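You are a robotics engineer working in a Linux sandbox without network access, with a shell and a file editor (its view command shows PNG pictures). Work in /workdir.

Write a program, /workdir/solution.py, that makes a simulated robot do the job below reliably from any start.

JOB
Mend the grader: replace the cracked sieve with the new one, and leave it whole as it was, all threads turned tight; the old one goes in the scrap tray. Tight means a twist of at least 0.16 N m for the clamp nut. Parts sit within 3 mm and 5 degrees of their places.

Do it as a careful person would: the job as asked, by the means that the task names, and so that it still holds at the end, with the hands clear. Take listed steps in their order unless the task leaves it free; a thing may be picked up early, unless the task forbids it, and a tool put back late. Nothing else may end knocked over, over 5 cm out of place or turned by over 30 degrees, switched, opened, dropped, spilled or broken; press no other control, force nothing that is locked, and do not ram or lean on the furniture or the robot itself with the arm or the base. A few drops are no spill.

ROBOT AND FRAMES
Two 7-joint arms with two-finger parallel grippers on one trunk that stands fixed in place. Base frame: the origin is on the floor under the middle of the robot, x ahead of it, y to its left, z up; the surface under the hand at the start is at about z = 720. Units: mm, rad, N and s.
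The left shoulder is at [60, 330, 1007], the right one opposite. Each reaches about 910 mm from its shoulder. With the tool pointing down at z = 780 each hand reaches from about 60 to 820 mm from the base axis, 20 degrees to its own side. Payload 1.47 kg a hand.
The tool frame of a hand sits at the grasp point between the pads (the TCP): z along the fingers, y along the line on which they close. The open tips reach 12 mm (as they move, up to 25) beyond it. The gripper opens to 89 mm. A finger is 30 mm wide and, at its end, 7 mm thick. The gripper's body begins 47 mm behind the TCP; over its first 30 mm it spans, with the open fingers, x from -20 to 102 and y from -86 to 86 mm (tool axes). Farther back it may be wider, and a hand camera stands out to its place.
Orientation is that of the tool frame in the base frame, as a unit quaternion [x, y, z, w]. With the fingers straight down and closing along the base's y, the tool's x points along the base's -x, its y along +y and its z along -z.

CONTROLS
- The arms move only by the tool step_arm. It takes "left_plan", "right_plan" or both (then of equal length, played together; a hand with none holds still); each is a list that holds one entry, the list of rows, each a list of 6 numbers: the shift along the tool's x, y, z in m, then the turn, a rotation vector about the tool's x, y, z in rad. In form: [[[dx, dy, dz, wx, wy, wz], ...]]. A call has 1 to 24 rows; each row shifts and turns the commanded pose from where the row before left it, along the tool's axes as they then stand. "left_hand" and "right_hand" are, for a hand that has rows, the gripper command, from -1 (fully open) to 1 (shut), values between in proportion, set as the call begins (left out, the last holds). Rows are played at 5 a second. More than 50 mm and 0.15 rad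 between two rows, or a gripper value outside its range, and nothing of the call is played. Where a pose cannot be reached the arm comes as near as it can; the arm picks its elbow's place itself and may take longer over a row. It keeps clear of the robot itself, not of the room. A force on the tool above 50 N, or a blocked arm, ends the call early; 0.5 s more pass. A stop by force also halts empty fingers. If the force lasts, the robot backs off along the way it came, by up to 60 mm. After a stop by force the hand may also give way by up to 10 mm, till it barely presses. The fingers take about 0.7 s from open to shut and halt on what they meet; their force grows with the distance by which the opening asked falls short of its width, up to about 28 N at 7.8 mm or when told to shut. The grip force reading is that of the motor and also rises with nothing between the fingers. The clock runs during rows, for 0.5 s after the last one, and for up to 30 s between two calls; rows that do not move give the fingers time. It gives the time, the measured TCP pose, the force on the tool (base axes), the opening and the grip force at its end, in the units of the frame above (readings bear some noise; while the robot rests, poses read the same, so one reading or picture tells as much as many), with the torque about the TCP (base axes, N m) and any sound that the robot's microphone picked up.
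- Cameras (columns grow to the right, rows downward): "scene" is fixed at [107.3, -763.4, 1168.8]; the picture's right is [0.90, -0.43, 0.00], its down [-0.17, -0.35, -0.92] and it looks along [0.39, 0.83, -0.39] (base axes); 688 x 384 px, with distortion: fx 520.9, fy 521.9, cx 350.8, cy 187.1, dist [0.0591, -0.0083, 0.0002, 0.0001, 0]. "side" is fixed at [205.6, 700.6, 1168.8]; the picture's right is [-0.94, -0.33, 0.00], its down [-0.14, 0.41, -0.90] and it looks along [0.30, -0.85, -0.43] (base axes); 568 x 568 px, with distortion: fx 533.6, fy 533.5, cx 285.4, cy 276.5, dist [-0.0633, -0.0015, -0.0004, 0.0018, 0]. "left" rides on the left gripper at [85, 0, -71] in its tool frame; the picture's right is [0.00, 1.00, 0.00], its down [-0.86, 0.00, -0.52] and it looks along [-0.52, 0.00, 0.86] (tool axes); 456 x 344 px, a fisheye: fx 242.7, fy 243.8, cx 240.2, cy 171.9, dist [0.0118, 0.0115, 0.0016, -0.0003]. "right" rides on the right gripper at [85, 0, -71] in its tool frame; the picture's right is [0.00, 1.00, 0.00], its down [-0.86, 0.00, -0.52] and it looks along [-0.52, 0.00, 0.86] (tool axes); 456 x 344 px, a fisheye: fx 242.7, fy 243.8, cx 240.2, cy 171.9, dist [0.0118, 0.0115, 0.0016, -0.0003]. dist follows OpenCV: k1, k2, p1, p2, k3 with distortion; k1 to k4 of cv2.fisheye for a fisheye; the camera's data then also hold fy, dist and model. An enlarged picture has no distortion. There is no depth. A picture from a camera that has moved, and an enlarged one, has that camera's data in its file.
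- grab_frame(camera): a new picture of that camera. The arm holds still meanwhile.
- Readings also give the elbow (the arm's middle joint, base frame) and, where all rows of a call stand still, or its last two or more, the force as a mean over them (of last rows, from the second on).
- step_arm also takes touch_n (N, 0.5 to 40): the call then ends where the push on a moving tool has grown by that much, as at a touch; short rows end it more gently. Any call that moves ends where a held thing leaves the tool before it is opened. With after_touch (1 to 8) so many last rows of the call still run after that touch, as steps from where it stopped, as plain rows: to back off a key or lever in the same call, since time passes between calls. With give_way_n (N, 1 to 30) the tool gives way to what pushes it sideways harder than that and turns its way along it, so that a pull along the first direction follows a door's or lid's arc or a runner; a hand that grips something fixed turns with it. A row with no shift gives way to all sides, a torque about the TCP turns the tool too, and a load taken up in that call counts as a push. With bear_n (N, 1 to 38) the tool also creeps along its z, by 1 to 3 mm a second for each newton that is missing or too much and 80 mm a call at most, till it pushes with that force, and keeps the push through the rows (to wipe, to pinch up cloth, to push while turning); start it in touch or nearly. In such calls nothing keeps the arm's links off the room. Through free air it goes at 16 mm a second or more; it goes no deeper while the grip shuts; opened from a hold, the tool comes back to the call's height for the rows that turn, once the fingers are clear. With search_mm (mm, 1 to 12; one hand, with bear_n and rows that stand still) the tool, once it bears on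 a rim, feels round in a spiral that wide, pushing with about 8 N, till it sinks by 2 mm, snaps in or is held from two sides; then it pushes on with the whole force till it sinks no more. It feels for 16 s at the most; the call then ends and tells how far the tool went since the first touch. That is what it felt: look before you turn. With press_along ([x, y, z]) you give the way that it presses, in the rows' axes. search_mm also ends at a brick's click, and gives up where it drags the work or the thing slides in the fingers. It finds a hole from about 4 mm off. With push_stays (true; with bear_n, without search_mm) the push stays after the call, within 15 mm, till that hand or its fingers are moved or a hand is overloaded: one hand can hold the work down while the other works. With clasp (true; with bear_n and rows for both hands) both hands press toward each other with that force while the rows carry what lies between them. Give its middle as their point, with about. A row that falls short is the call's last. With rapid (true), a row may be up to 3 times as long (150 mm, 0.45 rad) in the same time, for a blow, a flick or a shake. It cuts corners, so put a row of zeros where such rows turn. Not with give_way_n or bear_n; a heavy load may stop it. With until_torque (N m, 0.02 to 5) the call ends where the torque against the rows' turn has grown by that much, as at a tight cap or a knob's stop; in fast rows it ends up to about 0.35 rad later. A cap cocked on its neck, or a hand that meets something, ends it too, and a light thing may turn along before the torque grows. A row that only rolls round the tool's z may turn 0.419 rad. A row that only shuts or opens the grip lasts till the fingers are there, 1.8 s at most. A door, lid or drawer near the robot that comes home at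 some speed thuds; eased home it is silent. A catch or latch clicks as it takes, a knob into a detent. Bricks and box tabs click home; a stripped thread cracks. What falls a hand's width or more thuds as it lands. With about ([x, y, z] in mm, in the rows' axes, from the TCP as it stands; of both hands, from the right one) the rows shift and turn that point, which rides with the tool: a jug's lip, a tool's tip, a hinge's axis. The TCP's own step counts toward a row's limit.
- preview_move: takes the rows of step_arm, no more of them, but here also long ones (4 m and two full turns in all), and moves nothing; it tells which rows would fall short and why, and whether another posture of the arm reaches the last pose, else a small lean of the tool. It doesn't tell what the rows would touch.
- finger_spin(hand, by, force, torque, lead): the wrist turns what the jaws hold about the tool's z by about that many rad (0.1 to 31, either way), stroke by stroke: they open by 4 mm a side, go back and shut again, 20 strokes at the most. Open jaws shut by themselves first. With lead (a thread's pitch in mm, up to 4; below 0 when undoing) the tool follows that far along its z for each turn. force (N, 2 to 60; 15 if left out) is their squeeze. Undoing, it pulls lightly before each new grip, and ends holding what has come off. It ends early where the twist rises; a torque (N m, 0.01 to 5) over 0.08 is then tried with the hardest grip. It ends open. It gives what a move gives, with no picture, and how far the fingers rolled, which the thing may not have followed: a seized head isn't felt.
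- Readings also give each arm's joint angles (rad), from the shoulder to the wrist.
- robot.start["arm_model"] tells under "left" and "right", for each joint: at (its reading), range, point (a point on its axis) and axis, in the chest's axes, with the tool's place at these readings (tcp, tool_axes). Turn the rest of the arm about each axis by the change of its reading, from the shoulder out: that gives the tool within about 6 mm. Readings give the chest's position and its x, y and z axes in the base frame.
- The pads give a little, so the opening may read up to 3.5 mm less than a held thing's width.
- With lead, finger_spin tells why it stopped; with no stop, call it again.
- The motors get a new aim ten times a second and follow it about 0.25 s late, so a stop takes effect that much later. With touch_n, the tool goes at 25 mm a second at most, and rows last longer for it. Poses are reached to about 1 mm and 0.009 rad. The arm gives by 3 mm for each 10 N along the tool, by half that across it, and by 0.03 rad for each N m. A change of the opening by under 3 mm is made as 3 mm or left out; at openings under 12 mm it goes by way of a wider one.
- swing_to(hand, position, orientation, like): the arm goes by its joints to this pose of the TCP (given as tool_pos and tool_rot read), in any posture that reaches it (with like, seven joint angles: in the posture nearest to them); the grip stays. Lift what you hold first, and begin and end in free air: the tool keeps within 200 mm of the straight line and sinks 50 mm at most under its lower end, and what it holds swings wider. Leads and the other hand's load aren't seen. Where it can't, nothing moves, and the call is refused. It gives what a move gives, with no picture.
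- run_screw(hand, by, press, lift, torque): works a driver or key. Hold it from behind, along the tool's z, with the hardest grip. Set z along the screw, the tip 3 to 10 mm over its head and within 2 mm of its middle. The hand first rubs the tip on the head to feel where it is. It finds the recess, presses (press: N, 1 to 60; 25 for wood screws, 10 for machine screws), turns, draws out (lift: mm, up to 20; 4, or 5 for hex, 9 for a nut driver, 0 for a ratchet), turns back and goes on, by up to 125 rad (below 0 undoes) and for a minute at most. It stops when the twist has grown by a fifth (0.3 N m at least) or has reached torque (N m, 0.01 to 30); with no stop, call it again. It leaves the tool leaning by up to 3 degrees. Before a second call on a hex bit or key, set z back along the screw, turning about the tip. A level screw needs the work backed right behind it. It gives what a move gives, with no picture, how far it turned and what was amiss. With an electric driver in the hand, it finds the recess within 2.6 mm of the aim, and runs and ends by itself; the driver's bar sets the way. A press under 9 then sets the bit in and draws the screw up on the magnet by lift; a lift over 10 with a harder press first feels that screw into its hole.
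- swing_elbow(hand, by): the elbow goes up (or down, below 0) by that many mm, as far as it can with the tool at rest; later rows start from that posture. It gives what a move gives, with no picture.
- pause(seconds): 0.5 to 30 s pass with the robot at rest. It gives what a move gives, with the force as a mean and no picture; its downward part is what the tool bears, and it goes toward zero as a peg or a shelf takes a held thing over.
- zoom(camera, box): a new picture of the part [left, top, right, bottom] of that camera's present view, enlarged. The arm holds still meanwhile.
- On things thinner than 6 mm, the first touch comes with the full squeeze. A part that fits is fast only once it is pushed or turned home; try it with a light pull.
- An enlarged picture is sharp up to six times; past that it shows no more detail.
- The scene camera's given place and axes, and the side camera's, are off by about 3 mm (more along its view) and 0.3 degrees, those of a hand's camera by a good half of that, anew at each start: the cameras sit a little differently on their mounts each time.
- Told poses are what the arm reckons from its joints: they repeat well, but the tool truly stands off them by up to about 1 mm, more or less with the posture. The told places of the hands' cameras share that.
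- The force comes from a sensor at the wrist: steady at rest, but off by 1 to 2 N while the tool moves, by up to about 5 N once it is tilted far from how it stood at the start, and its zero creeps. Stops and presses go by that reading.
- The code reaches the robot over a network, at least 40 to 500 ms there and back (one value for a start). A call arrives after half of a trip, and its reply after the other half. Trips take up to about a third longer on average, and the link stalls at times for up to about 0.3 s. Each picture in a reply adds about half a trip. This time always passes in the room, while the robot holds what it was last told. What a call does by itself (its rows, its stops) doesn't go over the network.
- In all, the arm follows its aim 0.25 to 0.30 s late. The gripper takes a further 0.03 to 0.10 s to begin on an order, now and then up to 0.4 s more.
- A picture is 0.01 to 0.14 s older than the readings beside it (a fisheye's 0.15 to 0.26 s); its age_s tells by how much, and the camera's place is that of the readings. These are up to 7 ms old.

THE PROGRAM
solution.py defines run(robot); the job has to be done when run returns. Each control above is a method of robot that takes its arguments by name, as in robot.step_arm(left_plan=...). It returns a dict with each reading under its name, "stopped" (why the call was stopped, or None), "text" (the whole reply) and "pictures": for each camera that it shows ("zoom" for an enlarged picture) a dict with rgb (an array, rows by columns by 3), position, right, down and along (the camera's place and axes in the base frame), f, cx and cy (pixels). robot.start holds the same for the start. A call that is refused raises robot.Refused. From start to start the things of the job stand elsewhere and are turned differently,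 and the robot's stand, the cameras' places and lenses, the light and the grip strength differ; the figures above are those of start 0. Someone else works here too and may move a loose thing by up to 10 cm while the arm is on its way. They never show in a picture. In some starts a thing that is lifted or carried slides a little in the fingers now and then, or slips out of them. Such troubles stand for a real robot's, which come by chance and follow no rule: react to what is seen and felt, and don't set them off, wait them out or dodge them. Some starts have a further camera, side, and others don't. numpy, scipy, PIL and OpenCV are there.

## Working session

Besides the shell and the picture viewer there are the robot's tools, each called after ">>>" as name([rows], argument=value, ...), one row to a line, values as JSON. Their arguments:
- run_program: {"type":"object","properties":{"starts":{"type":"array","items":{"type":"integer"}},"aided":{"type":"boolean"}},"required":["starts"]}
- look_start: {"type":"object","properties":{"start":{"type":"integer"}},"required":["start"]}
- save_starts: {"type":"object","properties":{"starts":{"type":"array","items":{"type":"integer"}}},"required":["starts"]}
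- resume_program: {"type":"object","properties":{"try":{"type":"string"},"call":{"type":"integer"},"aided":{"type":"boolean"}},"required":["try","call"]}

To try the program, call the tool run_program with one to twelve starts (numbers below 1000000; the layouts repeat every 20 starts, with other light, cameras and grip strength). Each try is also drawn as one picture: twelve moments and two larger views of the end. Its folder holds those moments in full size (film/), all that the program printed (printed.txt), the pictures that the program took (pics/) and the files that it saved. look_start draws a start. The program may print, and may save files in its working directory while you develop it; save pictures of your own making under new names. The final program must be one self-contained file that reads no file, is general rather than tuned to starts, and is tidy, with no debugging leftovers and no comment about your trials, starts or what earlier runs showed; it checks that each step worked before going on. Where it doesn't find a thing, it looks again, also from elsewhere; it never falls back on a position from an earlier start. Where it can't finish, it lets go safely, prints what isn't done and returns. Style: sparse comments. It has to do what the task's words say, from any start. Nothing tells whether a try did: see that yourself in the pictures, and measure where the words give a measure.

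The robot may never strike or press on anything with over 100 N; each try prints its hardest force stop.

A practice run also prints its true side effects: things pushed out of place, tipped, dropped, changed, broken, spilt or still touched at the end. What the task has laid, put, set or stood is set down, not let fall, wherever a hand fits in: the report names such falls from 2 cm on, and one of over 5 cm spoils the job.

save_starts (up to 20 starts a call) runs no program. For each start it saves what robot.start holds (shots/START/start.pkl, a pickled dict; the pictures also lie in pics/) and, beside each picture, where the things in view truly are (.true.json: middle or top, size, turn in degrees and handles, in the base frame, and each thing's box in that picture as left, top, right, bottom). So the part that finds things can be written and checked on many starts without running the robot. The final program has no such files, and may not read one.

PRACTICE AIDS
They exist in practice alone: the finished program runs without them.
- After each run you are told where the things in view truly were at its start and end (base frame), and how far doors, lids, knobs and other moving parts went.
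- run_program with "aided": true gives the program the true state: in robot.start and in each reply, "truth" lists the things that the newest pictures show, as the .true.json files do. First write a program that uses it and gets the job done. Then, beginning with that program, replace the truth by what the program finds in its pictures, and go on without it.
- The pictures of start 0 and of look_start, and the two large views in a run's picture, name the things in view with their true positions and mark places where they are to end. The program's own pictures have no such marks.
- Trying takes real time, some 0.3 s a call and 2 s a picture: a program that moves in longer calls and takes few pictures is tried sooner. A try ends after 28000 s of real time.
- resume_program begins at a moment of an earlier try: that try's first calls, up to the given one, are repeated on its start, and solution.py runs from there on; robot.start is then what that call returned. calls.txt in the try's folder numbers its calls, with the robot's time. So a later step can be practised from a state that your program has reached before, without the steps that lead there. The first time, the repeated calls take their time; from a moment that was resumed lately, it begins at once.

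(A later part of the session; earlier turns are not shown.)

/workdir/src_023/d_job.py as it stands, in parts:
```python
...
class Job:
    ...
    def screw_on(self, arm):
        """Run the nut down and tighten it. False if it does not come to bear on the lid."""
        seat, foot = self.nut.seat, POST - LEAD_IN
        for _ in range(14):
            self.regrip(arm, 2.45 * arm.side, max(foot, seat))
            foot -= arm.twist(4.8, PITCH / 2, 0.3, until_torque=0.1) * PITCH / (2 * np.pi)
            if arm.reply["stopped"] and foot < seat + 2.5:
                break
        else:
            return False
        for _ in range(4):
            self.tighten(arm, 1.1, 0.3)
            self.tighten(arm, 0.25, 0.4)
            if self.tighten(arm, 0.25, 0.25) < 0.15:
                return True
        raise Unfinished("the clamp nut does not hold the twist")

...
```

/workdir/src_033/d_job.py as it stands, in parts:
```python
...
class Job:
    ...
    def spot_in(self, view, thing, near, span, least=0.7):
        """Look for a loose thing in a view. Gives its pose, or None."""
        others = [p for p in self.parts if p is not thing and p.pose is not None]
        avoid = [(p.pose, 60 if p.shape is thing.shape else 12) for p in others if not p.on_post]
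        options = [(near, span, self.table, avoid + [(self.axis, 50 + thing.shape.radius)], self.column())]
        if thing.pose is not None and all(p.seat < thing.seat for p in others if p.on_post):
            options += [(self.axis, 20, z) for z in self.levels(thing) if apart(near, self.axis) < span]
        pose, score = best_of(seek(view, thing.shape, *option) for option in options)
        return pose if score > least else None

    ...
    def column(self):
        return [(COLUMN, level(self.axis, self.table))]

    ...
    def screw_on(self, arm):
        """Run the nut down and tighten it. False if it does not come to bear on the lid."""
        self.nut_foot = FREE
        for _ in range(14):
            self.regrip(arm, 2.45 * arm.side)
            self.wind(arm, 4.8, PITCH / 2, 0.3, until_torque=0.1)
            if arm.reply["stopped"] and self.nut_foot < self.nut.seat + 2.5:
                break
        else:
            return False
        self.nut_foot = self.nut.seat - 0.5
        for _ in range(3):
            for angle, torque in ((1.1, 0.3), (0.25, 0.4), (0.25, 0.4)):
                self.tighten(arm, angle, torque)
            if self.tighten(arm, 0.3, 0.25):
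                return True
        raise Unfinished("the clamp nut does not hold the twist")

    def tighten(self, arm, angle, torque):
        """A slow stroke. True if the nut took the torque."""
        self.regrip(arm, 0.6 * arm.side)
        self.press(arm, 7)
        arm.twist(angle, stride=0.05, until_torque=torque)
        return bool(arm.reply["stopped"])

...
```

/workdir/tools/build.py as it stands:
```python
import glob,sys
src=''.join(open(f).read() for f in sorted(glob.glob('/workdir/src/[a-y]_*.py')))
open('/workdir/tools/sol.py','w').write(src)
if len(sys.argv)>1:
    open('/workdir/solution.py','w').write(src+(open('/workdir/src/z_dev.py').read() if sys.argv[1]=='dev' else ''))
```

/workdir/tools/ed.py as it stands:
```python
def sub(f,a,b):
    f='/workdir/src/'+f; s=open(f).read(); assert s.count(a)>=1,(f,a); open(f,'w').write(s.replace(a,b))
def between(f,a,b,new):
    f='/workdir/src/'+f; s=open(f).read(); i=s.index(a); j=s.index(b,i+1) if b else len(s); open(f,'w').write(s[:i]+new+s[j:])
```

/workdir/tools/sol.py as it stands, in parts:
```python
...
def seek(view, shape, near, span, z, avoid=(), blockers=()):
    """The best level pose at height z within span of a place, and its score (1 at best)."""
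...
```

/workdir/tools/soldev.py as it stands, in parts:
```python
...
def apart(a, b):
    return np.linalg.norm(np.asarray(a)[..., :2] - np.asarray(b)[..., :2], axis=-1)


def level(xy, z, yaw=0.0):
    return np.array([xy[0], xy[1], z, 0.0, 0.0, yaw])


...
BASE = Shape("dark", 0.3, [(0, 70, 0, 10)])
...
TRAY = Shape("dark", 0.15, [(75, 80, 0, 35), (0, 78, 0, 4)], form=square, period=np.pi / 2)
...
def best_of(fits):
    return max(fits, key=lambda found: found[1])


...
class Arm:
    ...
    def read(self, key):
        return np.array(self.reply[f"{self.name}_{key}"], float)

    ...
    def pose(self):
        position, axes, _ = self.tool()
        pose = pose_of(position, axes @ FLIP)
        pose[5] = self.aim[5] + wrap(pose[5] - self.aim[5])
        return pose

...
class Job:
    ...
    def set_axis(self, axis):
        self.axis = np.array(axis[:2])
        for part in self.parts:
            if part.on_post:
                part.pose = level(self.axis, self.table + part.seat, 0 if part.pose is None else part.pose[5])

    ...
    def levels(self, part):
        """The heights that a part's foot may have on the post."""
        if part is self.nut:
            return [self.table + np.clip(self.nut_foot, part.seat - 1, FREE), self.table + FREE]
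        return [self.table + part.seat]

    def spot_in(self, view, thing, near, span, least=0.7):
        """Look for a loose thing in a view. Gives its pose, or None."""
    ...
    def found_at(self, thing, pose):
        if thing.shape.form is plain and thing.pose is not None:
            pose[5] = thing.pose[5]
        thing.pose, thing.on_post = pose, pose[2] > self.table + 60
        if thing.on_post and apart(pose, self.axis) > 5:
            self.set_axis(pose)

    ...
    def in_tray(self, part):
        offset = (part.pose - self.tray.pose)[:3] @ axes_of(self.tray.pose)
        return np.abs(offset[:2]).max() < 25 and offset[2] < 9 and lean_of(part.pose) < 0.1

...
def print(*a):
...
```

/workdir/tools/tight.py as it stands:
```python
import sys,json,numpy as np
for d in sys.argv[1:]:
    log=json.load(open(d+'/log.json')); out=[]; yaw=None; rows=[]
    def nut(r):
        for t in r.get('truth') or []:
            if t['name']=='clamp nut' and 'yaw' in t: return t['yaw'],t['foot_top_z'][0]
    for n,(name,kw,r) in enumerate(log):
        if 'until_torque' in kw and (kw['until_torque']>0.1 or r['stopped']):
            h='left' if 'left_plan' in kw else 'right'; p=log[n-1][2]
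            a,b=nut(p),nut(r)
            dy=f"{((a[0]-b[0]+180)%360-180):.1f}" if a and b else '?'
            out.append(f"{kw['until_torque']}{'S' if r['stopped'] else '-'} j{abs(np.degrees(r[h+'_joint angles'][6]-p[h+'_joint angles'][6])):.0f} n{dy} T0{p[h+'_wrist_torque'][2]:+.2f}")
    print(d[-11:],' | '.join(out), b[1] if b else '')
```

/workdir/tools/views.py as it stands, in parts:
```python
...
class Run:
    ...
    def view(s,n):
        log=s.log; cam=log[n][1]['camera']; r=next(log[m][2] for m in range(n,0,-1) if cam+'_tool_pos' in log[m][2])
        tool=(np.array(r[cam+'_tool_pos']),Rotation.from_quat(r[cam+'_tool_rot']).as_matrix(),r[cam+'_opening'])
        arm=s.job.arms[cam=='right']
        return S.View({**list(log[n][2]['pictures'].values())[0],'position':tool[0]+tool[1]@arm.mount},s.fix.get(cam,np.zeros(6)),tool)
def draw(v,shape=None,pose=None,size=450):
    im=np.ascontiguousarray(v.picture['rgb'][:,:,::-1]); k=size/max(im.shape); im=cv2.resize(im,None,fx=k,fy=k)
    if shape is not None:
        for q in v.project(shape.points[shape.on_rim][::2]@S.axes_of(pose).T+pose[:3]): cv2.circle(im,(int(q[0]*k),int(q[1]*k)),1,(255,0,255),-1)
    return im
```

```bash
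cd /workdir; grep -n "screw_on" runs/034_start404/log.txt; awk '/== #.* tighten/{f=1} f' runs/034_start404/log.txt | cut -c1-260 | head -60; python tools/tight.py runs/034_*
```

```text
391:== #282 t503.0 screw_on ['left']
== #327 t616.4 tighten ['left', 1.1, 0.3]
   #328 t617.4 l 1r {'left_hand': -0.21621621621621623} p[606.9, 49.2, 885.5] F[-0.6, -0.1, 0.2] T-0.01 o54.2 j-0.346  
   #329 t618.6 l 3r {} p[606.7, 49.7, 885.6] F[-0.9, 0.4, 0.5] T0.0 o54.2 j0.543  
   #330 t619.9 l 3r {} p[606.0, 50.1, 885.1] F[-0.5, -0.2, 0.5] T-0.01 o54.2 j0.538  
   #331 t621.4 l 1r {'left_hand': 1.0} p[606.0, 49.8, 885.1] F[-3.0, -1.0, 1.1] T0.09 o39.7 j0.536  
   #332 t622.5 l 2r {} p[606.0, 49.8, 885.1] F[-8.3, 1.3, 11.4] T-0.04 o39.7 j0.538  
   #333 t627.6 l 23r {'until_torque': 0.3} p[606.2, 50.2, 884.9] F[-1.3, 0.0, 0.7] T-0.1 o39.7 j0.047 STOP ['stopped in row 12 (left hand): the torque grew by the amount asked; the commanded pose is now the measured one']
== #333 t627.6 tighten ['left', 0.25, 0.4]
   #334 t628.6 l 1r {'left_hand': -0.21621621621621623} p[606.2, 50.2, 884.9] F[-0.8, 0.0, 0.4] T0.0 o53.6 j0.047  
   #335 t629.6 l 2r {} p[607.0, 50.7, 884.6] F[-1.0, 0.3, 0.3] T0.01 o53.6 j0.569  
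   #336 t630.9 l 3r {} p[606.2, 50.0, 885.8] F[-0.5, 0.0, 0.3] T0.0 o53.6 j0.567  
   #337 t632.6 l 1r {'left_hand': 1.0} p[606.2, 49.9, 885.8] F[-0.9, 0.5, 2.6] T-0.06 o39.7 j0.567  
   #338 t633.7 l 2r {} p[606.2, 49.9, 885.8] F[-5.5, 2.7, 11.6] T0.16 o39.7 j0.569  
   #339 t635.1 l 6r {'until_torque': 0.4} p[606.2, 50.0, 885.8] F[0.4, 0.0, 0.4] T-0.33 o39.7 j0.489 STOP ['stopped in row 3 (left hand): the torque grew by the amount asked; the commanded pose is now the measured one']
== #339 t635.1 tighten ['left', 0.25, 0.4]
   #340 t636.1 l 1r {'left_hand': -0.21621621621621623} p[606.1, 50.0, 885.6] F[-0.5, 0.1, 0.2] T-0.01 o53.6 j0.497  
   #341 t637.0 l 1r {} p[606.2, 50.1, 885.7] F[-0.7, 0.1, 0.3] T-0.01 o53.6 j0.592  
   #342 t638.2 l 3r {} p[606.3, 50.2, 885.6] F[-0.5, 0.1, 0.3] T0.0 o53.6 j0.59  
   #343 t639.8 l 1r {'left_hand': 1.0} p[606.2, 49.7, 885.0] F[-3.2, -1.4, 0.7] T-0.08 o38.8 j0.595  
   #344 t640.8 l 2r {} p[606.2, 49.7, 885.0] F[-8.4, 1.6, 11.1] T0.23 o38.8 j0.595  
   #345 t643.1 l 6r {'until_torque': 0.4} p[609.0, 51.6, 884.8] F[-4.8, 3.1, 8.9] T0.62 o39.1 j0.375  
== #345 t643.1 tighten ['left', 0.3, 0.25]
   #346 t644.6 l 1r {'left_hand': -0.21621621621621623} p[609.1, 51.7, 884.8] F[-0.9, -0.1, 0.3] T0.0 o53.9 j0.374  
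   #347 t645.4 l 1r {} p[607.0, 49.0, 878.7] F[-0.6, -0.1, 0.4] T-0.01 o53.9 j0.572  
   #348 t646.6 l 3r {} p[607.1, 50.2, 884.9] F[-0.6, -0.1, 0.0] T0.0 o53.9 j0.567  
   #349 t648.4 l 1r {'left_hand': 1.0} p[607.0, 51.4, 884.9] F[-3.2, 3.7, 1.5] T-0.09 o39.7 j0.567  
   #350 t649.4 l 2r {} p[607.0, 51.4, 884.9] F[-6.5, 5.2, 11.2] T-0.1 o39.7 j0.567  
   #351 t650.5 l 6r {'until_torque': 0.25} p[607.8, 51.7, 884.4] F[-0.3, 0.3, 0.7] T-0.29 o39.1 j0.532 STOP ['stopped in row 3 (left hand): the torque grew by the amount asked; the commanded pose is now the measured one']
   #352 t651.7 l 1r {'left_hand': -0.3513513513513513} p[607.8, 51.8, 884.4] F[-0.7, -0.1, 0.2] T-0.01 o60.5 j0.545  
   #353 t653.3 l 5r {} p[607.4, 51.1, 919.1] F[-0.7, 0.0, 0.3] T-0.01 o60.5 j0.539  
 #354 fit BASE [606.62 49.93 720.44 | 0.0 0.0 0.0] -> [608.41 51.57 720.44 | -0.0 0.0 -0.0] share 0.93
 #354 fit_nut NUT [608.41 51.57 858.44 | 0.0 0.0 0.0] -> [608.24 51.70 858.16 | 0.0 -0.0 40.7] share 0.98
== #354 t653.3 inspect []
   #355 t659.1 l 24r {} p[516.0, 278.8, 1012.2] F[-0.8, 0.0, 0.2] T-0.01 o60.5 j-2.693  
   #356 t660.0 l 1r {} p[515.9, 278.8, 1012.1] F[-0.7, -0.1, 0.2] T-0.01 o60.5 j-2.691  
 #357 seek TRAY span 30 -> [583.18 269.64 720.44 | 0.0 0.0 61.9] score 0.78
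 #357 seek YELLOW span 30 -> [589.92 281.33 720.44 | 0.0 0.0 0.0] score 0.99
   #358 t663.2 l 11r {} p[328.5, 428.9, 1001.5] F[-0.7, -0.1, 0.3] T0.01 o60.5 j-2.269  
The grader is mended.
34_start313 0.2- j211 n136.0 T0-0.03 | 0.2- j259 n85.0 T0+0.01 | 0.2- j259 n85.0 T0+0.00 | 0.2- j259 n85.0 T0+0.01 | 0.2- j259 n85.0 T0+0.00 | 0.2- j259 n84.0 T0-0.01 | 0.2- j259 n85.0 T0+0.00 | 0.2- j198 n152.0 T0+0.01 | 0.15- j48 n-51.0 T0+0.01 | 0.1S j142 n151.0 T0-0.02 | 0.3S j38 n32.0 T0-0.04 | 0.4- j13 n3.0 T0-0.02 | 0.4- j13 n1.0 T0-0.01 | 0.25- j16 n1.0 T0+0.02 | 0.3S j3 n-1.0 T0+0.11 | 0.4- j13 n1.0 T0+0.08 | 0.4- j13 n0.0 T0+0.08 | 0.25S j2 n0.0 T0-0.03 858.0
34_start316 0.2- j216 n136.0 T0-0.05 | 0.2- j266 n84.0 T0-0.03 | 0.2- j267 n85.0 T0+0.00 | 0.2- j267 n85.0 T0-0.01 | 0.2- j268 n85.0 T0-0.01 | 0.2- j267 n85.0 T0-0.01 | 0.2- j268 n85.0 T0+0.00 | 0.2- j203 n151.0 T0-0.01 | 0.15- j50 n-52.0 T0+0.00 | 0.1S j156 n161.0 T0-0.02 | 0.3S j19 n19.0 T0+0.01 | 0.4- j13 n4.0 T0-0.04 | 0.4- j13 n0.0 T0-0.07 | 0.25S j1 n0.0 T0-0.04 858.0
34_start400 0.2- j220 n137.0 T0-0.04 | 0.2- j270 n85.0 T0+0.01 | 0.2- j270 n85.0 T0-0.01 | 0.2- j270 n84.0 T0+0.00 | 0.2- j270 n85.0 T0+0.00 | 0.2- j270 n85.0 T0+0.00 | 0.2- j270 n86.0 T0+0.00 | 0.2- j206 n150.0 T0-0.01 | 0.15- j51 n-52.0 T0+0.00 | 0.1S j151 n155.0 T0+0.00 | 0.3S j31 n31.0 T0+0.10 | 0.4- j13 n13.0 T0-0.14 | 0.4S j12 n0.0 T0-0.05 | 0.25S j13 n0.0 T0-0.08 858.0
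34_start403 0.2- j220 n136.0 T0-0.05 | 0.2- j270 n85.0 T0-0.02 | 0.2- j270 n85.0 T0+0.00 | 0.2- j270 n85.0 T0+0.00 | 0.2- j270 n85.0 T0-0.01 | 0.2- j270 n85.0 T0-0.02 | 0.2- j271 n85.0 T0-0.04 | 0.2- j206 n151.0 T0-0.01 | 0.15- j50 n-52.0 T0-0.02 | 0.1S j150 n153.0 T0-0.01 | 0.3S j32 n32.0 T0+0.01 | 0.4S j4 n5.0 T0-0.01 | 0.4S j1 n1.0 T0-0.07 | 0.25S j1 n0.0 T0+0.02 858.0
34_start404 0.2- j210 n136.0 T0-0.01 | 0.2- j257 n84.0 T0+0.00 | 0.2- j259 n85.0 T0-0.01 | 0.2- j258 n84.0 T0+0.00 | 0.2- j259 n85.0 T0+0.00 | 0.2- j258 n85.0 T0+0.01 | 0.2- j258 n85.0 T0+0.00 | 0.2- j197 n150.0 T0+0.00 | 0.15- j49 n-52.0 T0+0.00 | 0.15S j4 n0.0 T0-0.01 | 0.1S j142 n152.0 T0+0.01 | 0.3S j28 n29.0 T0-0.04 | 0.4S j5 n5.0 T0+0.16 | 0.4- j13 n12.0 T0+0.23 | 0.25S j2 n-2.0 T0-0.10 858.0
34_start405 0.2- j210 n136.0 T0-0.02 | 0.2- j258 n85.0 T0-0.01 | 0.2- j258 n85.0 T0+0.01 | 0.2- j258 n85.0 T0+0.00 | 0.2- j258 n85.0 T0+0.01 | 0.2- j259 n84.0 T0+0.02 | 0.2- j258 n85.0 T0-0.02 | 0.2- j197 n151.0 T0+0.00 | 0.15- j47 n-51.0 T0+0.01 | 0.1S j142 n152.0 T0+0.00 | 0.3S j29 n31.0 T0+0.08 | 0.4- j13 n9.0 T0+0.03 | 0.4S j1 n2.0 T0+0.00 | 0.25S j1 n1.0 T0-0.07 858.0
34_start406 0.2- j212 n136.0 T0-0.03 | 0.2- j261 n85.0 T0+0.01 | 0.2- j262 n85.0 T0+0.00 | 0.2- j262 n85.0 T0-0.03 | 0.2- j262 n85.0 T0+0.00 | 0.2- j261 n85.0 T0+0.01 | 0.2- j261 n85.0 T0-0.02 | 0.2- j199 n151.0 T0+0.00 | 0.15- j49 n-52.0 T0+0.01 | 0.1S j157 n166.0 T0+0.03 | 0.3S j17 n17.0 T0-0.05 | 0.4S j9 n9.0 T0-0.08 | 0.4S j4 n0.0 T0-0.16 | 0.25S j1 n-1.0 T0-0.06 858.0
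34_start411 0.2- j214 n137.0 T0-0.03 | 0.2- j264 n85.0 T0-0.01 | 0.2- j263 n85.0 T0-0.01 | 0.2- j263 n85.0 T0+0.00 | 0.2- j263 n85.0 T0+0.00 | 0.2- j264 n85.0 T0-0.01 | 0.2- j263 n85.0 T0+0.00 | 0.2- j200 n151.0 T0+0.00 | 0.15- j49 n-51.0 T0-0.02 | 0.1S j152 n159.0 T0+0.00 | 0.3S j33 n25.0 T0+0.06 | 0.4S j9 n4.0 T0-0.10 | 0.4S j12 n2.0 T0-0.07 | 0.25S j1 n-2.0 T0+0.08 858.0
34_start412 0.2- j219 n137.0 T0-0.03 | 0.2- j269 n85.0 T0+0.02 | 0.2- j270 n85.0 T0+0.00 | 0.2- j270 n85.0 T0+0.00 | 0.2- j271 n85.0 T0-0.03 | 0.2- j271 n85.0 T0+0.00 | 0.2- j271 n84.0 T0+0.00 | 0.2- j206 n151.0 T0+0.02 | 0.15- j51 n-52.0 T0+0.00 | 0.1S j151 n154.0 T0+0.00 | 0.3S j33 n34.0 T0+0.04 | 0.4S j3 n2.0 T0+0.00 | 0.4S j4 n0.0 T0+0.02 | 0.25S j2 n0.0 T0-0.06 858.0
34_start414 0.2- j216 n137.0 T0-0.04 | 0.2- j266 n84.0 T0-0.01 | 0.2- j267 n84.0 T0+0.00 | 0.2- j267 n85.0 T0-0.03 | 0.2- j267 n85.0 T0+0.01 | 0.2- j267 n85.0 T0+0.01 | 0.2- j268 n85.0 T0-0.01 | 0.2- j203 n151.0 T0-0.01 | 0.15- j50 n-52.0 T0-0.01 | 0.1S j158 n163.0 T0+0.00 | 0.3S j22 n19.0 T0+0.04 | 0.4- j13 n13.0 T0-0.01 | 0.4S j9 n1.0 T0-0.01 | 0.25S j2 n-3.0 T0-0.02 858.0
34_start418 0.2- j210 n136.0 T0-0.04 | 0.2- j257 n84.0 T0-0.01 | 0.2- j258 n84.0 T0+0.00 | 0.2- j257 n85.0 T0-0.01 | 0.2- j257 n85.0 T0-0.03 | 0.2- j257 n85.0 T0+0.02 | 0.2- j257 n85.0 T0-0.02 | 0.2- j195 n151.0 T0-0.02 | 0.15- j48 n-52.0 T0+0.00 | 0.1S j145 n154.0 T0+0.02 | 0.3S j29 n26.0 T0+0.05 | 0.4S j10 n7.0 T0-0.10 | 0.4- j12 n2.0 T0-0.03 | 0.25S j1 n-1.0 T0-0.06 858.0
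34_start419 0.2- j216 n136.0 T0-0.03 | 0.2- j266 n85.0 T0+0.00 | 0.2- j267 n85.0 T0+0.01 | 0.2- j267 n85.0 T0+0.00 | 0.2- j267 n85.0 T0+0.03 | 0.2- j266 n85.0 T0+0.00 | 0.2- j268 n85.0 T0+0.01 | 0.2- j203 n151.0 T0+0.00 | 0.15- j50 n-51.0 T0+0.00 | 0.1S j145 n150.0 T0+0.02 | 0.3S j31 n32.0 T0+0.06 | 0.4S j6 n6.0 T0+0.03 | 0.4S j5 n0.0 T0+0.05 | 0.25S j5 n1.0 T0-0.11 858.0
```

```bash
cd /workdir; awk '/== #.* inspect/{f=1} f' runs/034_start316/log.txt | cut -c1-200 | grep -v "^   #" | head -70
```

```text
== #315 t588.0 inspect []
 #320 seek TRAY span 30 -> [507.21 184.68 719.91 | 0.0 0.0 9.5] score 0.67
== #320 t597.6 find ['scrap tray']
 #322 seek TRAY span 130 -> [507.21 184.68 719.91 | 0.0 0.0 9.5] score 0.68
 #324 seek TRAY span 15 -> [507.21 184.68 719.91 | 0.0 0.0 9.5] score 0.68
 #326 seek TRAY span 190 -> [509.21 190.68 719.91 | 0.0 0.0 9.5] score 0.67
 #328 seek TRAY span 15 -> [507.21 184.68 719.91 | 0.0 0.0 9.5] score 0.69
 #330 seek TRAY span 450 -> [512.21 195.68 719.91 | 0.0 0.0 14.3] score 0.83
 #332 seek TRAY span 15 -> [508.21 181.68 719.91 | 0.0 0.0 9.5] score 0.70
 #334 seek TRAY span 450 -> [509.21 180.68 719.91 | 0.0 0.0 9.5] score 0.82
 #336 seek TRAY span 15 -> [507.21 184.68 719.91 | 0.0 0.0 9.5] score 0.67
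 #338 seek TRAY span 450 -> [515.21 198.68 719.91 | 0.0 0.0 9.5] score 0.91
 #340 seek TRAY span 15 -> [509.21 190.68 719.91 | 0.0 0.0 9.5] score 0.68
 #342 seek TRAY span 450 -> [515.21 174.68 719.91 | 0.0 0.0 14.3] score 0.90
 #344 seek TRAY span 15 -> [507.21 184.68 719.91 | 0.0 0.0 9.5] score 0.67
 #346 seek TRAY span 450 -> [515.21 198.68 719.91 | 0.0 0.0 9.5] score 0.78
 #348 seek TRAY span 15 -> [509.21 190.68 719.91 | 0.0 0.0 9.5] score 0.65
 #351 seek TRAY span 450 -> [512.21 213.68 719.91 | 0.0 0.0 9.5] score 0.79
 #354 seek TRAY span 15 -> [512.21 217.68 719.91 | 0.0 0.0 9.5] score 0.56
Stopped: the scrap tray was not found.
Not done: cracked sieve to the tray
== #354 t659.8 let_go []
```

```bash
cd /workdir; python tools/tight.py runs/029_* runs/030_* 2>/dev/null | sed -e 's/0\.2[-S] [^|]*| //g' -e 's/0\.15[-S] [^|]*| //g'; awk '/== #.* tighten/{f=1} f' runs/034_start403/log.txt | cut -c1-170 | head -34
```

```text
29_start103 0.1S j145 n147.0 T0-0.02 | 0.3S j38 n32.0 T0-0.02 | 0.4- j14 n8.0 T0+0.04 | 0.4S j5 n6.0 T0+0.12 | 0.25S j1 n0.0 T0-0.06 858.0
29_start111 0.1S j154 n162.0 T0+0.02 | 0.3S j27 n21.0 T0-0.03 | 0.4S j10 n10.0 T0+0.03 | 0.4S j13 n1.0 T0-0.05 | 0.25S j10 n0.0 T0+0.15 | 0.3S j12 n1.0 T0-0.09 | 0.4S j11 n0.0 T0-0.02 | 0.4S j13 n1.0 T0-0.10 | 0.25S j13 n1.0 T0+0.05 | 0.3S j13 n0.0 T0-0.08 | 0.4S j13 n0.0 T0+0.11 | 0.4S j13 n0.0 T0+0.04 | 0.25S j4 n-1.0 T0+0.02 858.0
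29_start124 0.1S j139 n149.0 T0+0.00 | 0.3S j33 n35.0 T0+0.08 | 0.4S j3 n2.0 T0-0.07 | 0.4S j8 n1.0 T0-0.02 | 0.25S j5 n0.0 T0-0.03 858.0
29_start138 0.1S j145 n153.0 T0+0.01 | 0.3S j27 n29.0 T0-0.01 | 0.4S j9 n9.0 T0-0.03 | 0.4S j6 n0.0 T0-0.06 | 0.25S j6 n0.0 T0-0.03 858.0
29_start147 0.1S j153 n160.0 T0+0.00 | 0.3S j25 n22.0 T0+0.03 | 0.4S j6 n6.0 T0-0.17 | 0.4S j8 n4.0 T0+0.07 | 0.25S j8 n0.0 T0-0.05 858.0
29_start152 0.1S j155 n157.0 T0-0.01 | 0.3S j26 n26.0 T0+0.07 | 0.4S j9 n9.0 T0+0.05 | 0.4S j5 n0.0 T0-0.03 | 0.25S j4 n0.0 T0-0.11 858.0
29_start166 0.1S j147 n156.0 T0-0.02 | 0.3S j28 n29.0 T0-0.07 | 0.4S j4 n4.0 T0+0.07 | 0.4S j3 n1.0 T0-0.06 | 0.25S j4 n0.0 T0-0.04 858.0
29_start179 0.1S j209 n-144.0 T0+0.02 | 0.3S j23 n24.0 T0-0.01 | 0.4S j10 n9.0 T0+0.10 | 0.4S j4 n0.0 T0+0.06 | 0.25S j3 n0.0 T0-0.03 858.0
29_start194 0.1S j150 n155.0 T0+0.01 | 0.3S j27 n26.0 T0+0.00 | 0.4S j9 n9.0 T0-0.03 | 0.4S j10 n2.0 T0-0.10 | 0.25S j4 n-1.0 T0-0.04 858.0
29_start200 0.1S j155 n160.0 T0-0.02 | 0.3S j20 n21.0 T0+0.10 | 0.4S j10 n8.0 T0+0.16 | 0.4S j8 n8.0 T0+0.19 | 0.25S j1 n-1.0 T0+0.02 858.0
029_start25 0.1S j154 n164.0 T0+0.02 | 0.3S j21 n21.0 T0+0.04 | 0.4S j8 n9.0 T0-0.04 | 0.4S j5 n0.0 T0+0.02 | 0.25S j4 n0.0 T0-0.06 858.0
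029_start45 0.1S j157 n167.0 T0+0.03 | 0.3S j16 n16.0 T0-0.11 | 0.4S j8 n9.0 T0-0.02 | 0.4S j11 n9.0 T0-0.12 | 0.25S j1 n-1.0 T0+0.02 858.0
30_start301 0.1S j144 n154.0 T0-0.02 | 0.3S j34 n29.0 T0+0.06 | 0.4S j10 n4.0 T0+0.10 | 0.4S j13 n1.0 T0-0.05 | 0.25S j15 n2.0 T0+0.17 858.0
30_start302 0.1S j147 n152.0 T0+0.03 | 0.3S j30 n32.0 T0+0.02 | 0.4S j10 n10.0 T0+0.13 | 0.4S j7 n0.0 T0-0.09 | 0.25S j6 n0.0 T0+0.00 858.0
30_start308 0.1S j145 n149.0 T0+0.01 | 0.3S j34 n31.0 T0-0.01 | 0.4- j13 n8.0 T0-0.03 | 0.4- j13 n1.0 T0+0.06 | 0.25S j1 n-2.0 T0+0.09 858.0
30_start309 0.1S j158 n174.0 T0+0.00 | 0.3S j16 n8.0 T0-0.09 | 0.4S j7 n7.0 T0-0.03 | 0.4S j1 n2.0 T0+0.06 | 0.25S j0 n0.0 T0-0.01 858.0
30_start310 0.1S j169 n175.0 T0-0.01 | 0.3S j23 n23.0 T0-0.04 | 0.4S j6 n6.0 T0+0.07 | 0.4S j7 n5.0 T0-0.12 | 0.25S j5 n-1.0 T0-0.07 858.0
30_start313 0.1S j141 n149.0 T0-0.02 | 0.3S j33 n34.0 T0+0.01 | 0.4- j13 n9.0 T0+0.02 | 0.4S j2 n1.0 T0+0.01 | 0.25S j1 n0.0 T0-0.04 858.0
30_start315 0.1S j157 n164.0 T0+0.00 | 0.3S j18 n17.0 T0-0.05 | 0.4S j8 n8.0 T0-0.02 | 0.4S j2 n1.0 T0+0.01 | 0.25S j1 n1.0 T0-0.02 858.0
30_start316 0.15- j50 n-51.0 T0-0.01 866.0
30_start317 0.1S j157 n167.0 T0+0.03 | 0.3S j14 n15.0 T0-0.11 | 0.4- j13 n6.0 T0+0.02 | 0.4S j2 n4.0 T0+0.11 | 0.25S j3 n3.0 T0-0.14 858.0
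30_start331 0.1S j154 n161.0 T0+0.02 | 0.3S j18 n19.0 T0+0.09 | 0.4S j10 n6.0 T0+0.00 | 0.4S j11 n1.0 T0-0.17 | 0.25S j1 n-2.0 T0-0.06 858.0
30_start339 0.1S j156 n162.0 T0+0.02 | 0.3S j29 n22.0 T0+0.00 | 0.4S j7 n6.0 T0+0.04 | 0.4S j8 n1.0 T0-0.04 | 0.25S j1 n-1.0 T0-0.04 858.0
30_start347 0.1S j151 n159.0 T0-0.01 | 0.3S j34 n27.0 T0-0.08 | 0.4S j7 n1.0 T0-0.02 | 0.4S j12 n4.0 T0-0.04 | 0.25S j1 n-1.0 T0-0.02 858.0
== #306 t621.7 tighten ['left', 1.1, 0.3]
   #307 t622.9 l 1r {'left_hand': -0.21621621621621623} p[507.0, 99.6, 885.6] F[0.7, 0.1, 0.1] T-0.01 o54.4 j-0.248  
   #308 t624.3 l 3r {} p[507.2, 99.8, 885.6] F[0.4, 0.2, 0.2] T-0.01 o54.4 j0.588  
   #309 t625.7 l 3r {} p[507.1, 99.7, 886.3] F[0.8, 0.0, 0.4] T-0.01 o54.4 j0.585  
   #310 t627.6 l 1r {'left_hand': 1.0} p[507.2, 99.9, 886.3] F[0.7, -0.1, 0.4] T0.06 o39.1 j0.585  
   #311 t628.8 l 2r {} p[507.2, 99.9, 886.3] F[-5.1, 3.3, 13.0] T0.01 o39.1 j0.585  
   #312 t634.1 l 23r {'until_torque': 0.3} p[507.2, 99.8, 886.1] F[0.5, 0.5, 1.2] T-0.1 o39.1 j0.033 STOP ['stopped in row 13 (left hand): the torque grew by the amount a
== #312 t634.1 tighten ['left', 0.25, 0.4]
   #313 t635.3 l 1r {'left_hand': -0.21621621621621623} p[507.2, 99.8, 886.1] F[0.4, 0.0, 0.5] T0.01 o54.4 j0.038  
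   #314 t636.6 l 2r {} p[507.2, 100.0, 886.0] F[0.5, 0.0, 0.4] T0.0 o54.4 j0.592  
   #315 t638.0 l 3r {} p[507.2, 100.1, 886.0] F[0.5, 0.0, 0.4] T0.0 o54.4 j0.593  
   #316 t639.1 l 1r {'left_hand': 1.0} p[507.3, 100.0, 886.1] F[0.4, -0.6, 0.7] T-0.07 o39.1 j0.593  
   #317 t640.3 l 2r {} p[507.3, 100.0, 886.1] F[-5.0, 2.9, 12.4] T-0.01 o39.1 j0.597  
   #318 t641.8 l 6r {'until_torque': 0.4} p[507.3, 99.9, 886.1] F[0.4, -0.1, 1.0] T-0.24 o38.9 j0.524 STOP ['stopped in row 3 (left hand): the torque grew by the amount a
== #318 t641.8 tighten ['left', 0.25, 0.4]
   #319 t643.0 l 1r {'left_hand': -0.21621621621621623} p[507.3, 100.0, 886.0] F[0.7, 0.0, 0.4] T-0.01 o54.0 j0.536  
   #320 t643.9 l 1r {} p[507.3, 99.9, 886.0] F[0.5, 0.1, 0.5] T0.0 o54.0 j0.595  
   #321 t645.3 l 3r {} p[507.3, 100.0, 886.0] F[0.6, 0.1, 0.6] T0.0 o54.0 j0.595  
   #322 t647.2 l 1r {'left_hand': 1.0} p[507.4, 100.0, 886.1] F[-0.5, 0.7, 2.4] T0.05 o38.9 j0.595  
   #323 t648.4 l 2r {} p[507.4, 100.0, 886.1] F[-5.1, 2.9, 13.8] T-0.07 o38.9 j0.595  
   #324 t649.8 l 6r {'until_torque': 0.4} p[507.4, 100.2, 886.0] F[-0.3, 0.9, 2.8] T-0.25 o38.9 j0.569 STOP ['stopped in row 3 (left hand): the torque grew by the amount 
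== #324 t649.8 tighten ['left', 0.3, 0.25]
   #325 t651.0 l 1r {'left_hand': -0.21621621621621623} p[507.4, 100.2, 885.9] F[1.0, 0.1, 0.4] T0.0 o54.0 j0.579  
   #326 t652.0 l 1r {} p[507.4, 100.2, 885.9] F[1.1, 0.1, 0.3] T-0.01 o54.0 j0.597  
   #327 t653.3 l 3r {} p[507.4, 100.2, 885.9] F[1.1, 0.1, 0.3] T-0.01 o54.0 j0.597  
   #328 t654.8 l 1r {'left_hand': 1.0} p[507.7, 100.3, 886.2] F[0.1, 1.3, 2.3] T0.01 o38.9 j0.597  
   #329 t655.9 l 2r {} p[507.7, 100.3, 886.1] F[-5.9, 3.6, 14.4] T0.02 o38.9 j0.597  
   #330 t657.0 l 6r {'until_torque': 0.25} p[507.9, 100.6, 886.1] F[3.4, -2.1, 0.4] T-0.17 o38.9 j0.581 STOP ['stopped in row 2 (left hand): the torque grew by the amount
   #331 t658.4 l 1r {'left_hand': -0.3513513513513513} p[508.0, 100.6, 886.1] F[0.8, 0.1, 0.6] T-0.01 o60.0 j0.593  
   #332 t660.2 l 5r {} p[508.2, 100.8, 921.0] F[0.7, 0.0, 0.5] T-0.02 o60.0 j0.592  
 #333 fit BASE [507.22 100.16 721.23 | 0.0 0.0 0.0] -> [507.39 100.83 721.23 | -0.0 0.0 0.0] share 0.82
 #333 fit_nut NUT [507.39 100.83 859.23 | 0.0 0.0 0.0] -> [507.12 100.76 858.96 | -0.0 -0.0 49.8] share 0.96
== #333 t660.2 inspect []
   #334 t666.4 l 24r {} p[436.8, 315.8, 1010.8] F[0.6, -0.1, 0.7] T0.0 o60.0 j-2.592  
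```

```bash
cd /workdir; cat > tools/t1.py <<'E'
from views import *
R=Run('/workdir/runs/034_start316')
ims=[]
for n in (320,322,324,330):
    v=R.view(n)
    tr=[t for t in R.log[n][2]['truth'] if t['name'] in('scrap tray','cracked sieve')]
    print(n,[(t['name'],t.get('centre'),t.get('yaw')) for t in tr])
    p,s=S.seek(v,S.TRAY,np.array([512,195.]),40,719.9)
    ims.append(draw(v,S.TRAY,p,600))
cv2.imwrite('/workdir/view/a.png',np.vstack([np.hstack(ims[:2]),np.hstack(ims[2:])]))
E
cd tools; python t1.py; grep -n "TRAY" ../runs/034_start316/log.txt | head -5
```

```text
320 [('cracked sieve', [521.0, 187.0, 737.0], -91.0), ('scrap tray', None, -77.0), ('scrap tray', [519.0, 187.0, 737.0], -77.0)]
 #0 seek TRAY span 40 -> [518.00 187.00 719.90 | 0.0 0.0 14.3] score 0.97
322 [('cracked sieve', [521.0, 187.0, 737.0], -91.0), ('scrap tray', None, -77.0), ('scrap tray', [519.0, 187.0, 737.0], -77.0)]
 #0 seek TRAY span 40 -> [518.00 187.00 719.90 | 0.0 0.0 14.3] score 0.97
324 [('cracked sieve', [521.0, 187.0, 737.0], -91.0), ('scrap tray', None, -77.0), ('scrap tray', [519.0, 187.0, 737.0], -77.0)]
 #0 seek TRAY span 40 -> [518.00 187.00 719.90 | 0.0 0.0 14.3] score 0.96
330 [('cracked sieve', [521.0, 187.0, 737.0], -91.0), ('scrap tray', None, -77.0), ('scrap tray', [519.0, 187.0, 737.0], -77.0)]
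 #0 seek TRAY span 40 -> [518.00 187.00 719.90 | 0.0 0.0 9.5] score 0.92
9: #8 seek TRAY span 450 -> [521.00 187.00 720.00 | 0.0 0.0 14.3] score 1.00
191: #154 seek TRAY span 130 -> [523.00 187.00 719.91 | 0.0 0.0 14.3] score 0.91
195: #156 fit TRAY [523.00 187.00 719.91 | 0.0 0.0 14.3] -> [521.21 186.68 719.91 | 0.0 -0.0 12.9] share 0.74
411: #320 seek TRAY span 30 -> [507.21 184.68 719.91 | 0.0 0.0 9.5] score 0.67
414: #322 seek TRAY span 130 -> [507.21 184.68 719.91 | 0.0 0.0 9.5] score 0.68
```

View /workdir/view/a.png

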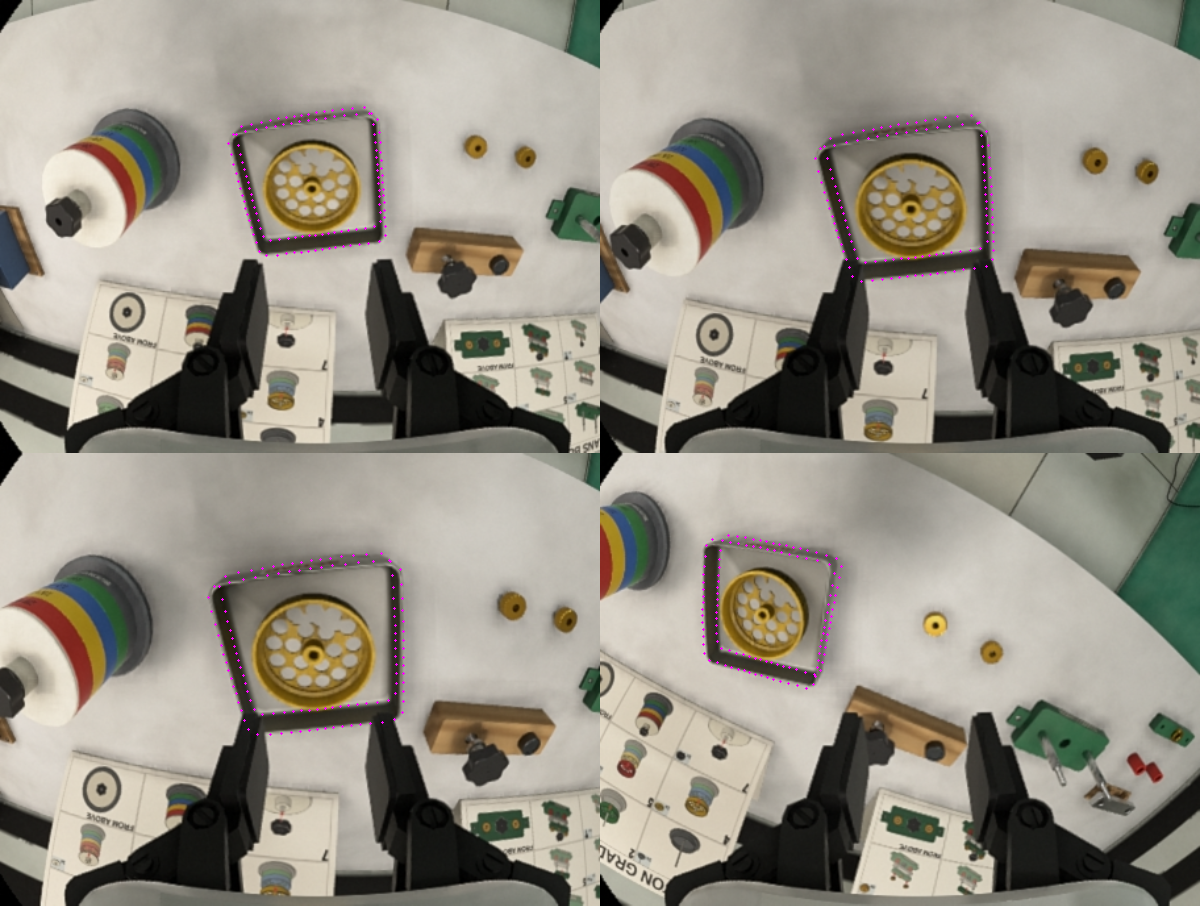

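```bash
cd /workdir; cat > tools/e1.py <<'E'
from ed import *
sub('d_job.py','''        others = [p for p in self.parts if p is not thing and p.pose is not None]
        avoid = [(p.pose, 60 if p.shape is thing.shape else 12) for p in others if not p.on_post]
        options = [(near, span, self.table, avoid + [(self.axis, 50 + thing.shape.radius)], self.column())]
        if thing.pose is not None and all(p.seat < thing.seat for p in others if p.on_post):
''','''        others = [p for p in self.parts if p is not thing and p.pose is not None and thing is not self.tray]
        avoid = [(p.pose, 60 if p.shape is thing.shape else 12) for p in others if not p.on_post]
        options = [(near, span, self.table, avoid + [(self.axis, 50 + thing.shape.radius)], self.column())]
        if thing.pose is not None and others and all(p.seat < thing.seat for p in others if p.on_post):
''')
sub('d_job.py','''            for angle, torque in ((1.1, 0.3), (0.25, 0.4), (0.25, 0.4)):
                self.tighten(arm, angle, torque)
''','''            self.tighten(arm, 1.1, 0.3)
            self.tighten(arm, 0.25, 0.4)
''')
E
cd tools; python e1.py; cd ..; sed -n 303,328p src/d_job.py; cat runs/034_start316/calls.txt | tail -3
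```

```text
    def fit_stack(self, views, rise):
        nut = [(NUT, self.nut.pose)]
        return fit_mount(views, [(BASE, level(self.axis, self.table), 0.05, self.column()),
                                 (LID, self.lid.pose, 0.5, nut), (NUT, self.nut.pose, 0.05, ())], rise)

    def sight(self, arm, part):
        """Measure a part at rest under the hand. Gives how far it is from where it was believed to be."""
        before = part.pose.copy()
        points = part.around(12)
        view = arm.look(np.vstack([points, self.base_points()]) if part.on_post else points)
        if part.on_post:
            if not self.sight_post(view):
                self.find_axis([self.overview(self.axis)] + self.fixed_views())
                return np.inf
            guesses = [level(self.axis, z, before[5]) for z in self.levels(part)]
        else:
            guesses = [level(seek(view, part.shape, before, 14, before[2])[0], before[2], before[5]), before]
        if part is self.nut:
            pose, share = fit_nut(view, guesses, [3, 3, 0.1, 0, 0, 0.2])
        else:
            pose, share = best_of(best_fit(view, part.shape, guess, [3, 3, 1, 0.02, 0.02, 0]) for guess in guesses)
        if share < 0.45:
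            raise Lost(f"the {part.name} is not where it was")
        if part.shape.holes:
            yaw, match = hole_yaw(view, part.shape, pose)
            pose[5] = yaw if match > 0.4 else pose[5]
352 656.7 s step_arm
353 659.8 s step_arm
354 659.8 s grab_frame
```

```bash
cd /workdir; cat > tools/e1.py <<'E'
from ed import *
between('d_job.py','''        others = [p for p in self.parts if p is not thing and p.pose is not None and''','''        pose, score = best_of(seek(view, thing.shape, *option)''','''        avoid, on_post = [(self.axis, 50 + thing.shape.radius)], []
        if thing is not self.tray:
            others = [p for p in self.parts if p is not thing and p.pose is not None]
            avoid += [(p.pose, 60 if p.shape is thing.shape else 12) for p in others if not p.on_post]
            if thing.pose is not None and all(p.seat < thing.seat for p in others if p.on_post):
                on_post = [(self.axis, 20, z) for z in self.levels(thing) if apart(near, self.axis) < span]
        options = [(near, span, self.table, avoid, self.column()), *on_post]
''')
E
cd tools; python e1.py; cd ..; python tools/build.py dev; cp solution.py tools/soldev.py; sed -n '/def spot_in/,/def confirm/p' src/d_job.py
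cat > tools/t2.py <<'E'
from views import *
import glob
for d in sorted(glob.glob('/workdir/runs/034_*')):
    R=Run(d); J=R.job
    import re
    txt=open(d+'/log.txt').read()
    n=int(re.search(r"inspect \[\]\n(?:   #.*\n)* #(\d+) seek TRAY",txt)[1])
    v=R.view(n); T={t['name']:t for t in R.log[n][2]['truth'] if 'centre' in t}
    ax=re.findall(r"fit BASE .* -> \[([\d.]+) (-?[\d.]+) ([\d.]+)",txt)[-1]
    J.table=float(ax[2])
    for p in J.parts: p.on_post=p is not J.old
    J.set_axis([float(ax[0]),float(ax[1])])
    J.old.pose=S.level(T['cracked sieve']['centre'],J.table+4); J.tray.pose=S.level(T['scrap tray']['centre'],J.table)
    print(d[-12:],T['scrap tray']['centre'],T['cracked sieve']['centre'])
    for th in (J.tray,J.old): J.found_at(th,J.spot_in(v,th,th.pose[:2],30))
    print('   in tray',J.in_tray(J.old))
E
cd tools; python t2.py
```

```text
    def spot_in(self, view, thing, near, span, least=0.7):
        """Look for a loose thing in a view. Gives its pose, or None."""
        avoid, on_post = [(self.axis, 50 + thing.shape.radius)], []
        if thing is not self.tray:
            others = [p for p in self.parts if p is not thing and p.pose is not None]
            avoid += [(p.pose, 60 if p.shape is thing.shape else 12) for p in others if not p.on_post]
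            if thing.pose is not None and all(p.seat < thing.seat for p in others if p.on_post):
                on_post = [(self.axis, 20, z) for z in self.levels(thing) if apart(near, self.axis) < span]
        options = [(near, span, self.table, avoid, self.column()), *on_post]
        pose, score = best_of(seek(view, thing.shape, *option) for option in options)
        return pose if score > least else None

    def confirm(self, thing, pose):
034_start313 [506.0, 197.0, 737.0] [507.0, 199.0, 737.0]
 #0 seek TRAY span 30 -> [504.00 195.00 720.03 | 0.0 0.0 80.9] score 0.97
 #0 seek YELLOW span 30 -> [511.00 199.00 720.03 | 0.0 0.0 0.0] score 0.99
   in tray True
034_start316 [519.0, 187.0, 737.0] [521.0, 187.0, 737.0]
 #0 seek TRAY span 30 -> [519.00 187.00 719.91 | 0.0 0.0 14.3] score 0.96
 #0 seek YELLOW span 30 -> [523.00 187.00 719.91 | 0.0 0.0 0.0] score 0.99
   in tray True
034_start400 [424.0, 149.0, 737.0] [428.0, 150.0, 737.0]
 #0 seek TRAY span 30 -> [422.00 149.00 720.62 | 0.0 0.0 76.2] score 0.96
 #0 seek YELLOW span 30 -> [430.00 150.00 720.62 | 0.0 0.0 0.0] score 0.98
   in tray True
034_start403 [504.0, 317.0, 737.0] [508.0, 317.0, 737.0]
 #0 seek TRAY span 30 -> [506.00 317.00 721.23 | 0.0 0.0 33.3] score 0.98
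 #0 seek YELLOW span 30 -> [512.00 317.00 721.23 | 0.0 0.0 0.0] score 0.99
   in tray True
034_start404 [586.0, 278.0, 737.0] [588.0, 281.0, 737.0]
 #0 seek TRAY span 30 -> [586.00 276.00 720.44 | 0.0 0.0 61.9] score 0.90
 #0 seek YELLOW span 30 -> [590.00 281.00 720.44 | 0.0 0.0 0.0] score 0.99
   in tray True
034_start405 [616.0, 163.0, 737.0] [618.0, 166.0, 737.0]
 #0 seek TRAY span 30 -> [618.00 161.00 720.70 | 0.0 0.0 85.7] score 0.98
 #0 seek YELLOW span 30 -> [622.00 166.00 720.70 | 0.0 0.0 0.0] score 0.97
   in tray True
034_start406 [480.0, 197.0, 737.0] [480.0, 199.0, 737.0]
 #0 seek TRAY span 30 -> [480.00 197.00 719.64 | 0.0 0.0 71.4] score 0.96
 #0 seek YELLOW span 30 -> [482.00 199.00 719.64 | 0.0 0.0 0.0] score 0.98
   in tray True
034_start411 [560.0, 235.0, 737.0] [562.0, 237.0, 737.0]
 #0 seek TRAY span 30 -> [560.00 235.00 720.12 | 0.0 0.0 42.8] score 0.93
 #0 seek YELLOW span 30 -> [564.00 237.00 720.12 | 0.0 0.0 0.0] score 0.99
   in tray True
034_start412 [462.0, 112.0, 737.0] [465.0, 110.0, 737.0]
 #0 seek TRAY span 30 -> [462.00 112.00 719.93 | 0.0 0.0 19.0] score 0.97
 #0 seek YELLOW span 30 -> [467.00 110.00 719.93 | 0.0 0.0 0.0] score 0.99
   in tray True
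034_start414 [576.0, 130.0, 737.0] [578.0, 132.0, 737.0]
 #0 seek TRAY span 30 -> [576.00 130.00 719.02 | 0.0 0.0 80.9] score 0.97
 #0 seek YELLOW span 30 -> [582.00 132.00 719.02 | 0.0 0.0 0.0] score 0.98
   in tray True
034_start418 [634.0, 168.0, 737.0] [636.0, 169.0, 737.0]
 #0 seek TRAY span 30 -> [634.00 170.00 719.92 | 0.0 0.0 80.9] score 0.97
 #0 seek YELLOW span 30 -> [638.00 169.00 719.92 | 0.0 0.0 0.0] score 0.98
   in tray True
034_start419 [427.0, 127.0, 737.0] [430.0, 129.0, 737.0]
 #0 seek TRAY span 30 -> [423.00 127.00 719.82 | 0.0 0.0 85.7] score 0.99
 #0 seek YELLOW span 30 -> [432.00 127.00 719.82 | 0.0 0.0 0.0] score 0.98
   in tray True
```

```bash
cd /workdir; python - <<'E'
import ast,re,collections
src=open('tools/sol.py').read()
t=ast.parse(src)
defs=set()
for n in ast.walk(t):
    if isinstance(n,(ast.FunctionDef,ast.ClassDef)): defs.add(n.name)
for n in t.body:
    if isinstance(n,ast.Assign):
        for x in n.targets:
            if isinstance(x,ast.Name): defs.add(x.id)
for d in sorted(defs):
    if len(re.findall(r'\b'+d+r'\b',src))<2: print('unused',d)
attrs=collections.Counter(n.attr for n in ast.walk(t) if isinstance(n,ast.Attribute) and isinstance(n.ctx,ast.Load))
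for a in {n.attr for n in ast.walk(t) if isinstance(n,ast.Attribute) and isinstance(n.ctx,ast.Store)}:
    if not attrs[a]: print('attr never read',a)
for f in ast.walk(t):
    if isinstance(f,ast.FunctionDef):
        st={n.id for n in ast.walk(f) if isinstance(n,ast.Name) and isinstance(n.ctx,ast.Store)}|{a.arg for a in f.args.args}
        ld={n.id for n in ast.walk(f) if isinstance(n,ast.Name) and isinstance(n.ctx,ast.Load)}
        u=st-ld-{'_','self'}
        if u: print(f.name,'unused',u)
print(max(len(l) for l in src.split('\n')), len(src.split('\n')))
print([ (i,len(l)) for i,l in enumerate(src.split('\n')) if len(l)>120])
print([l for l in src.split('\n') if '#' in l])
E
```

```text
unused run
plain unused {'angle'}
120 1325
[]
['# ---------------------------------------------------------------- pictures', '# ---------------------------------------------------------------- shapes', '# ---------------------------------------------------------------- arms', "        # The camera's place is reckoned from the tool's, so that eye and hand agree.", '# ---------------------------------------------------------------- the job', '    # ------------------------------------------------------------ getting about', '    # ------------------------------------------------------------ finding things', '    # ------------------------------------------------------------ measuring', '    # ------------------------------------------------------------ handling', '    # ------------------------------------------------------------ the thread', '    # ------------------------------------------------------------ ending']
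```

```bash
cd /workdir; rm -rf src_035; cp -r src src_035; python tools/build.py final; grep -c "harness\|truth\|open(" solution.py; python -c "import solution"; tail -15 solution.py
```

```text
0
                    arm.feel(self.table + part.depth - 8, 3, 3)
                arm.set_opening(part.width + 20)
            self.rise(arm)


def run(robot):
    job = Job(robot)
    try:
        job.mend()
        print("The grader is mended.")
    except (Unfinished, Lost, robot.Refused) as why:
        print(f"Stopped: {why}.")
        print("Not done: " + ", ".join(f"{part.name} to the {goal}" for part, goal in job.steps))
        with suppress(Unfinished, Lost, robot.Refused):
            job.let_go()
```

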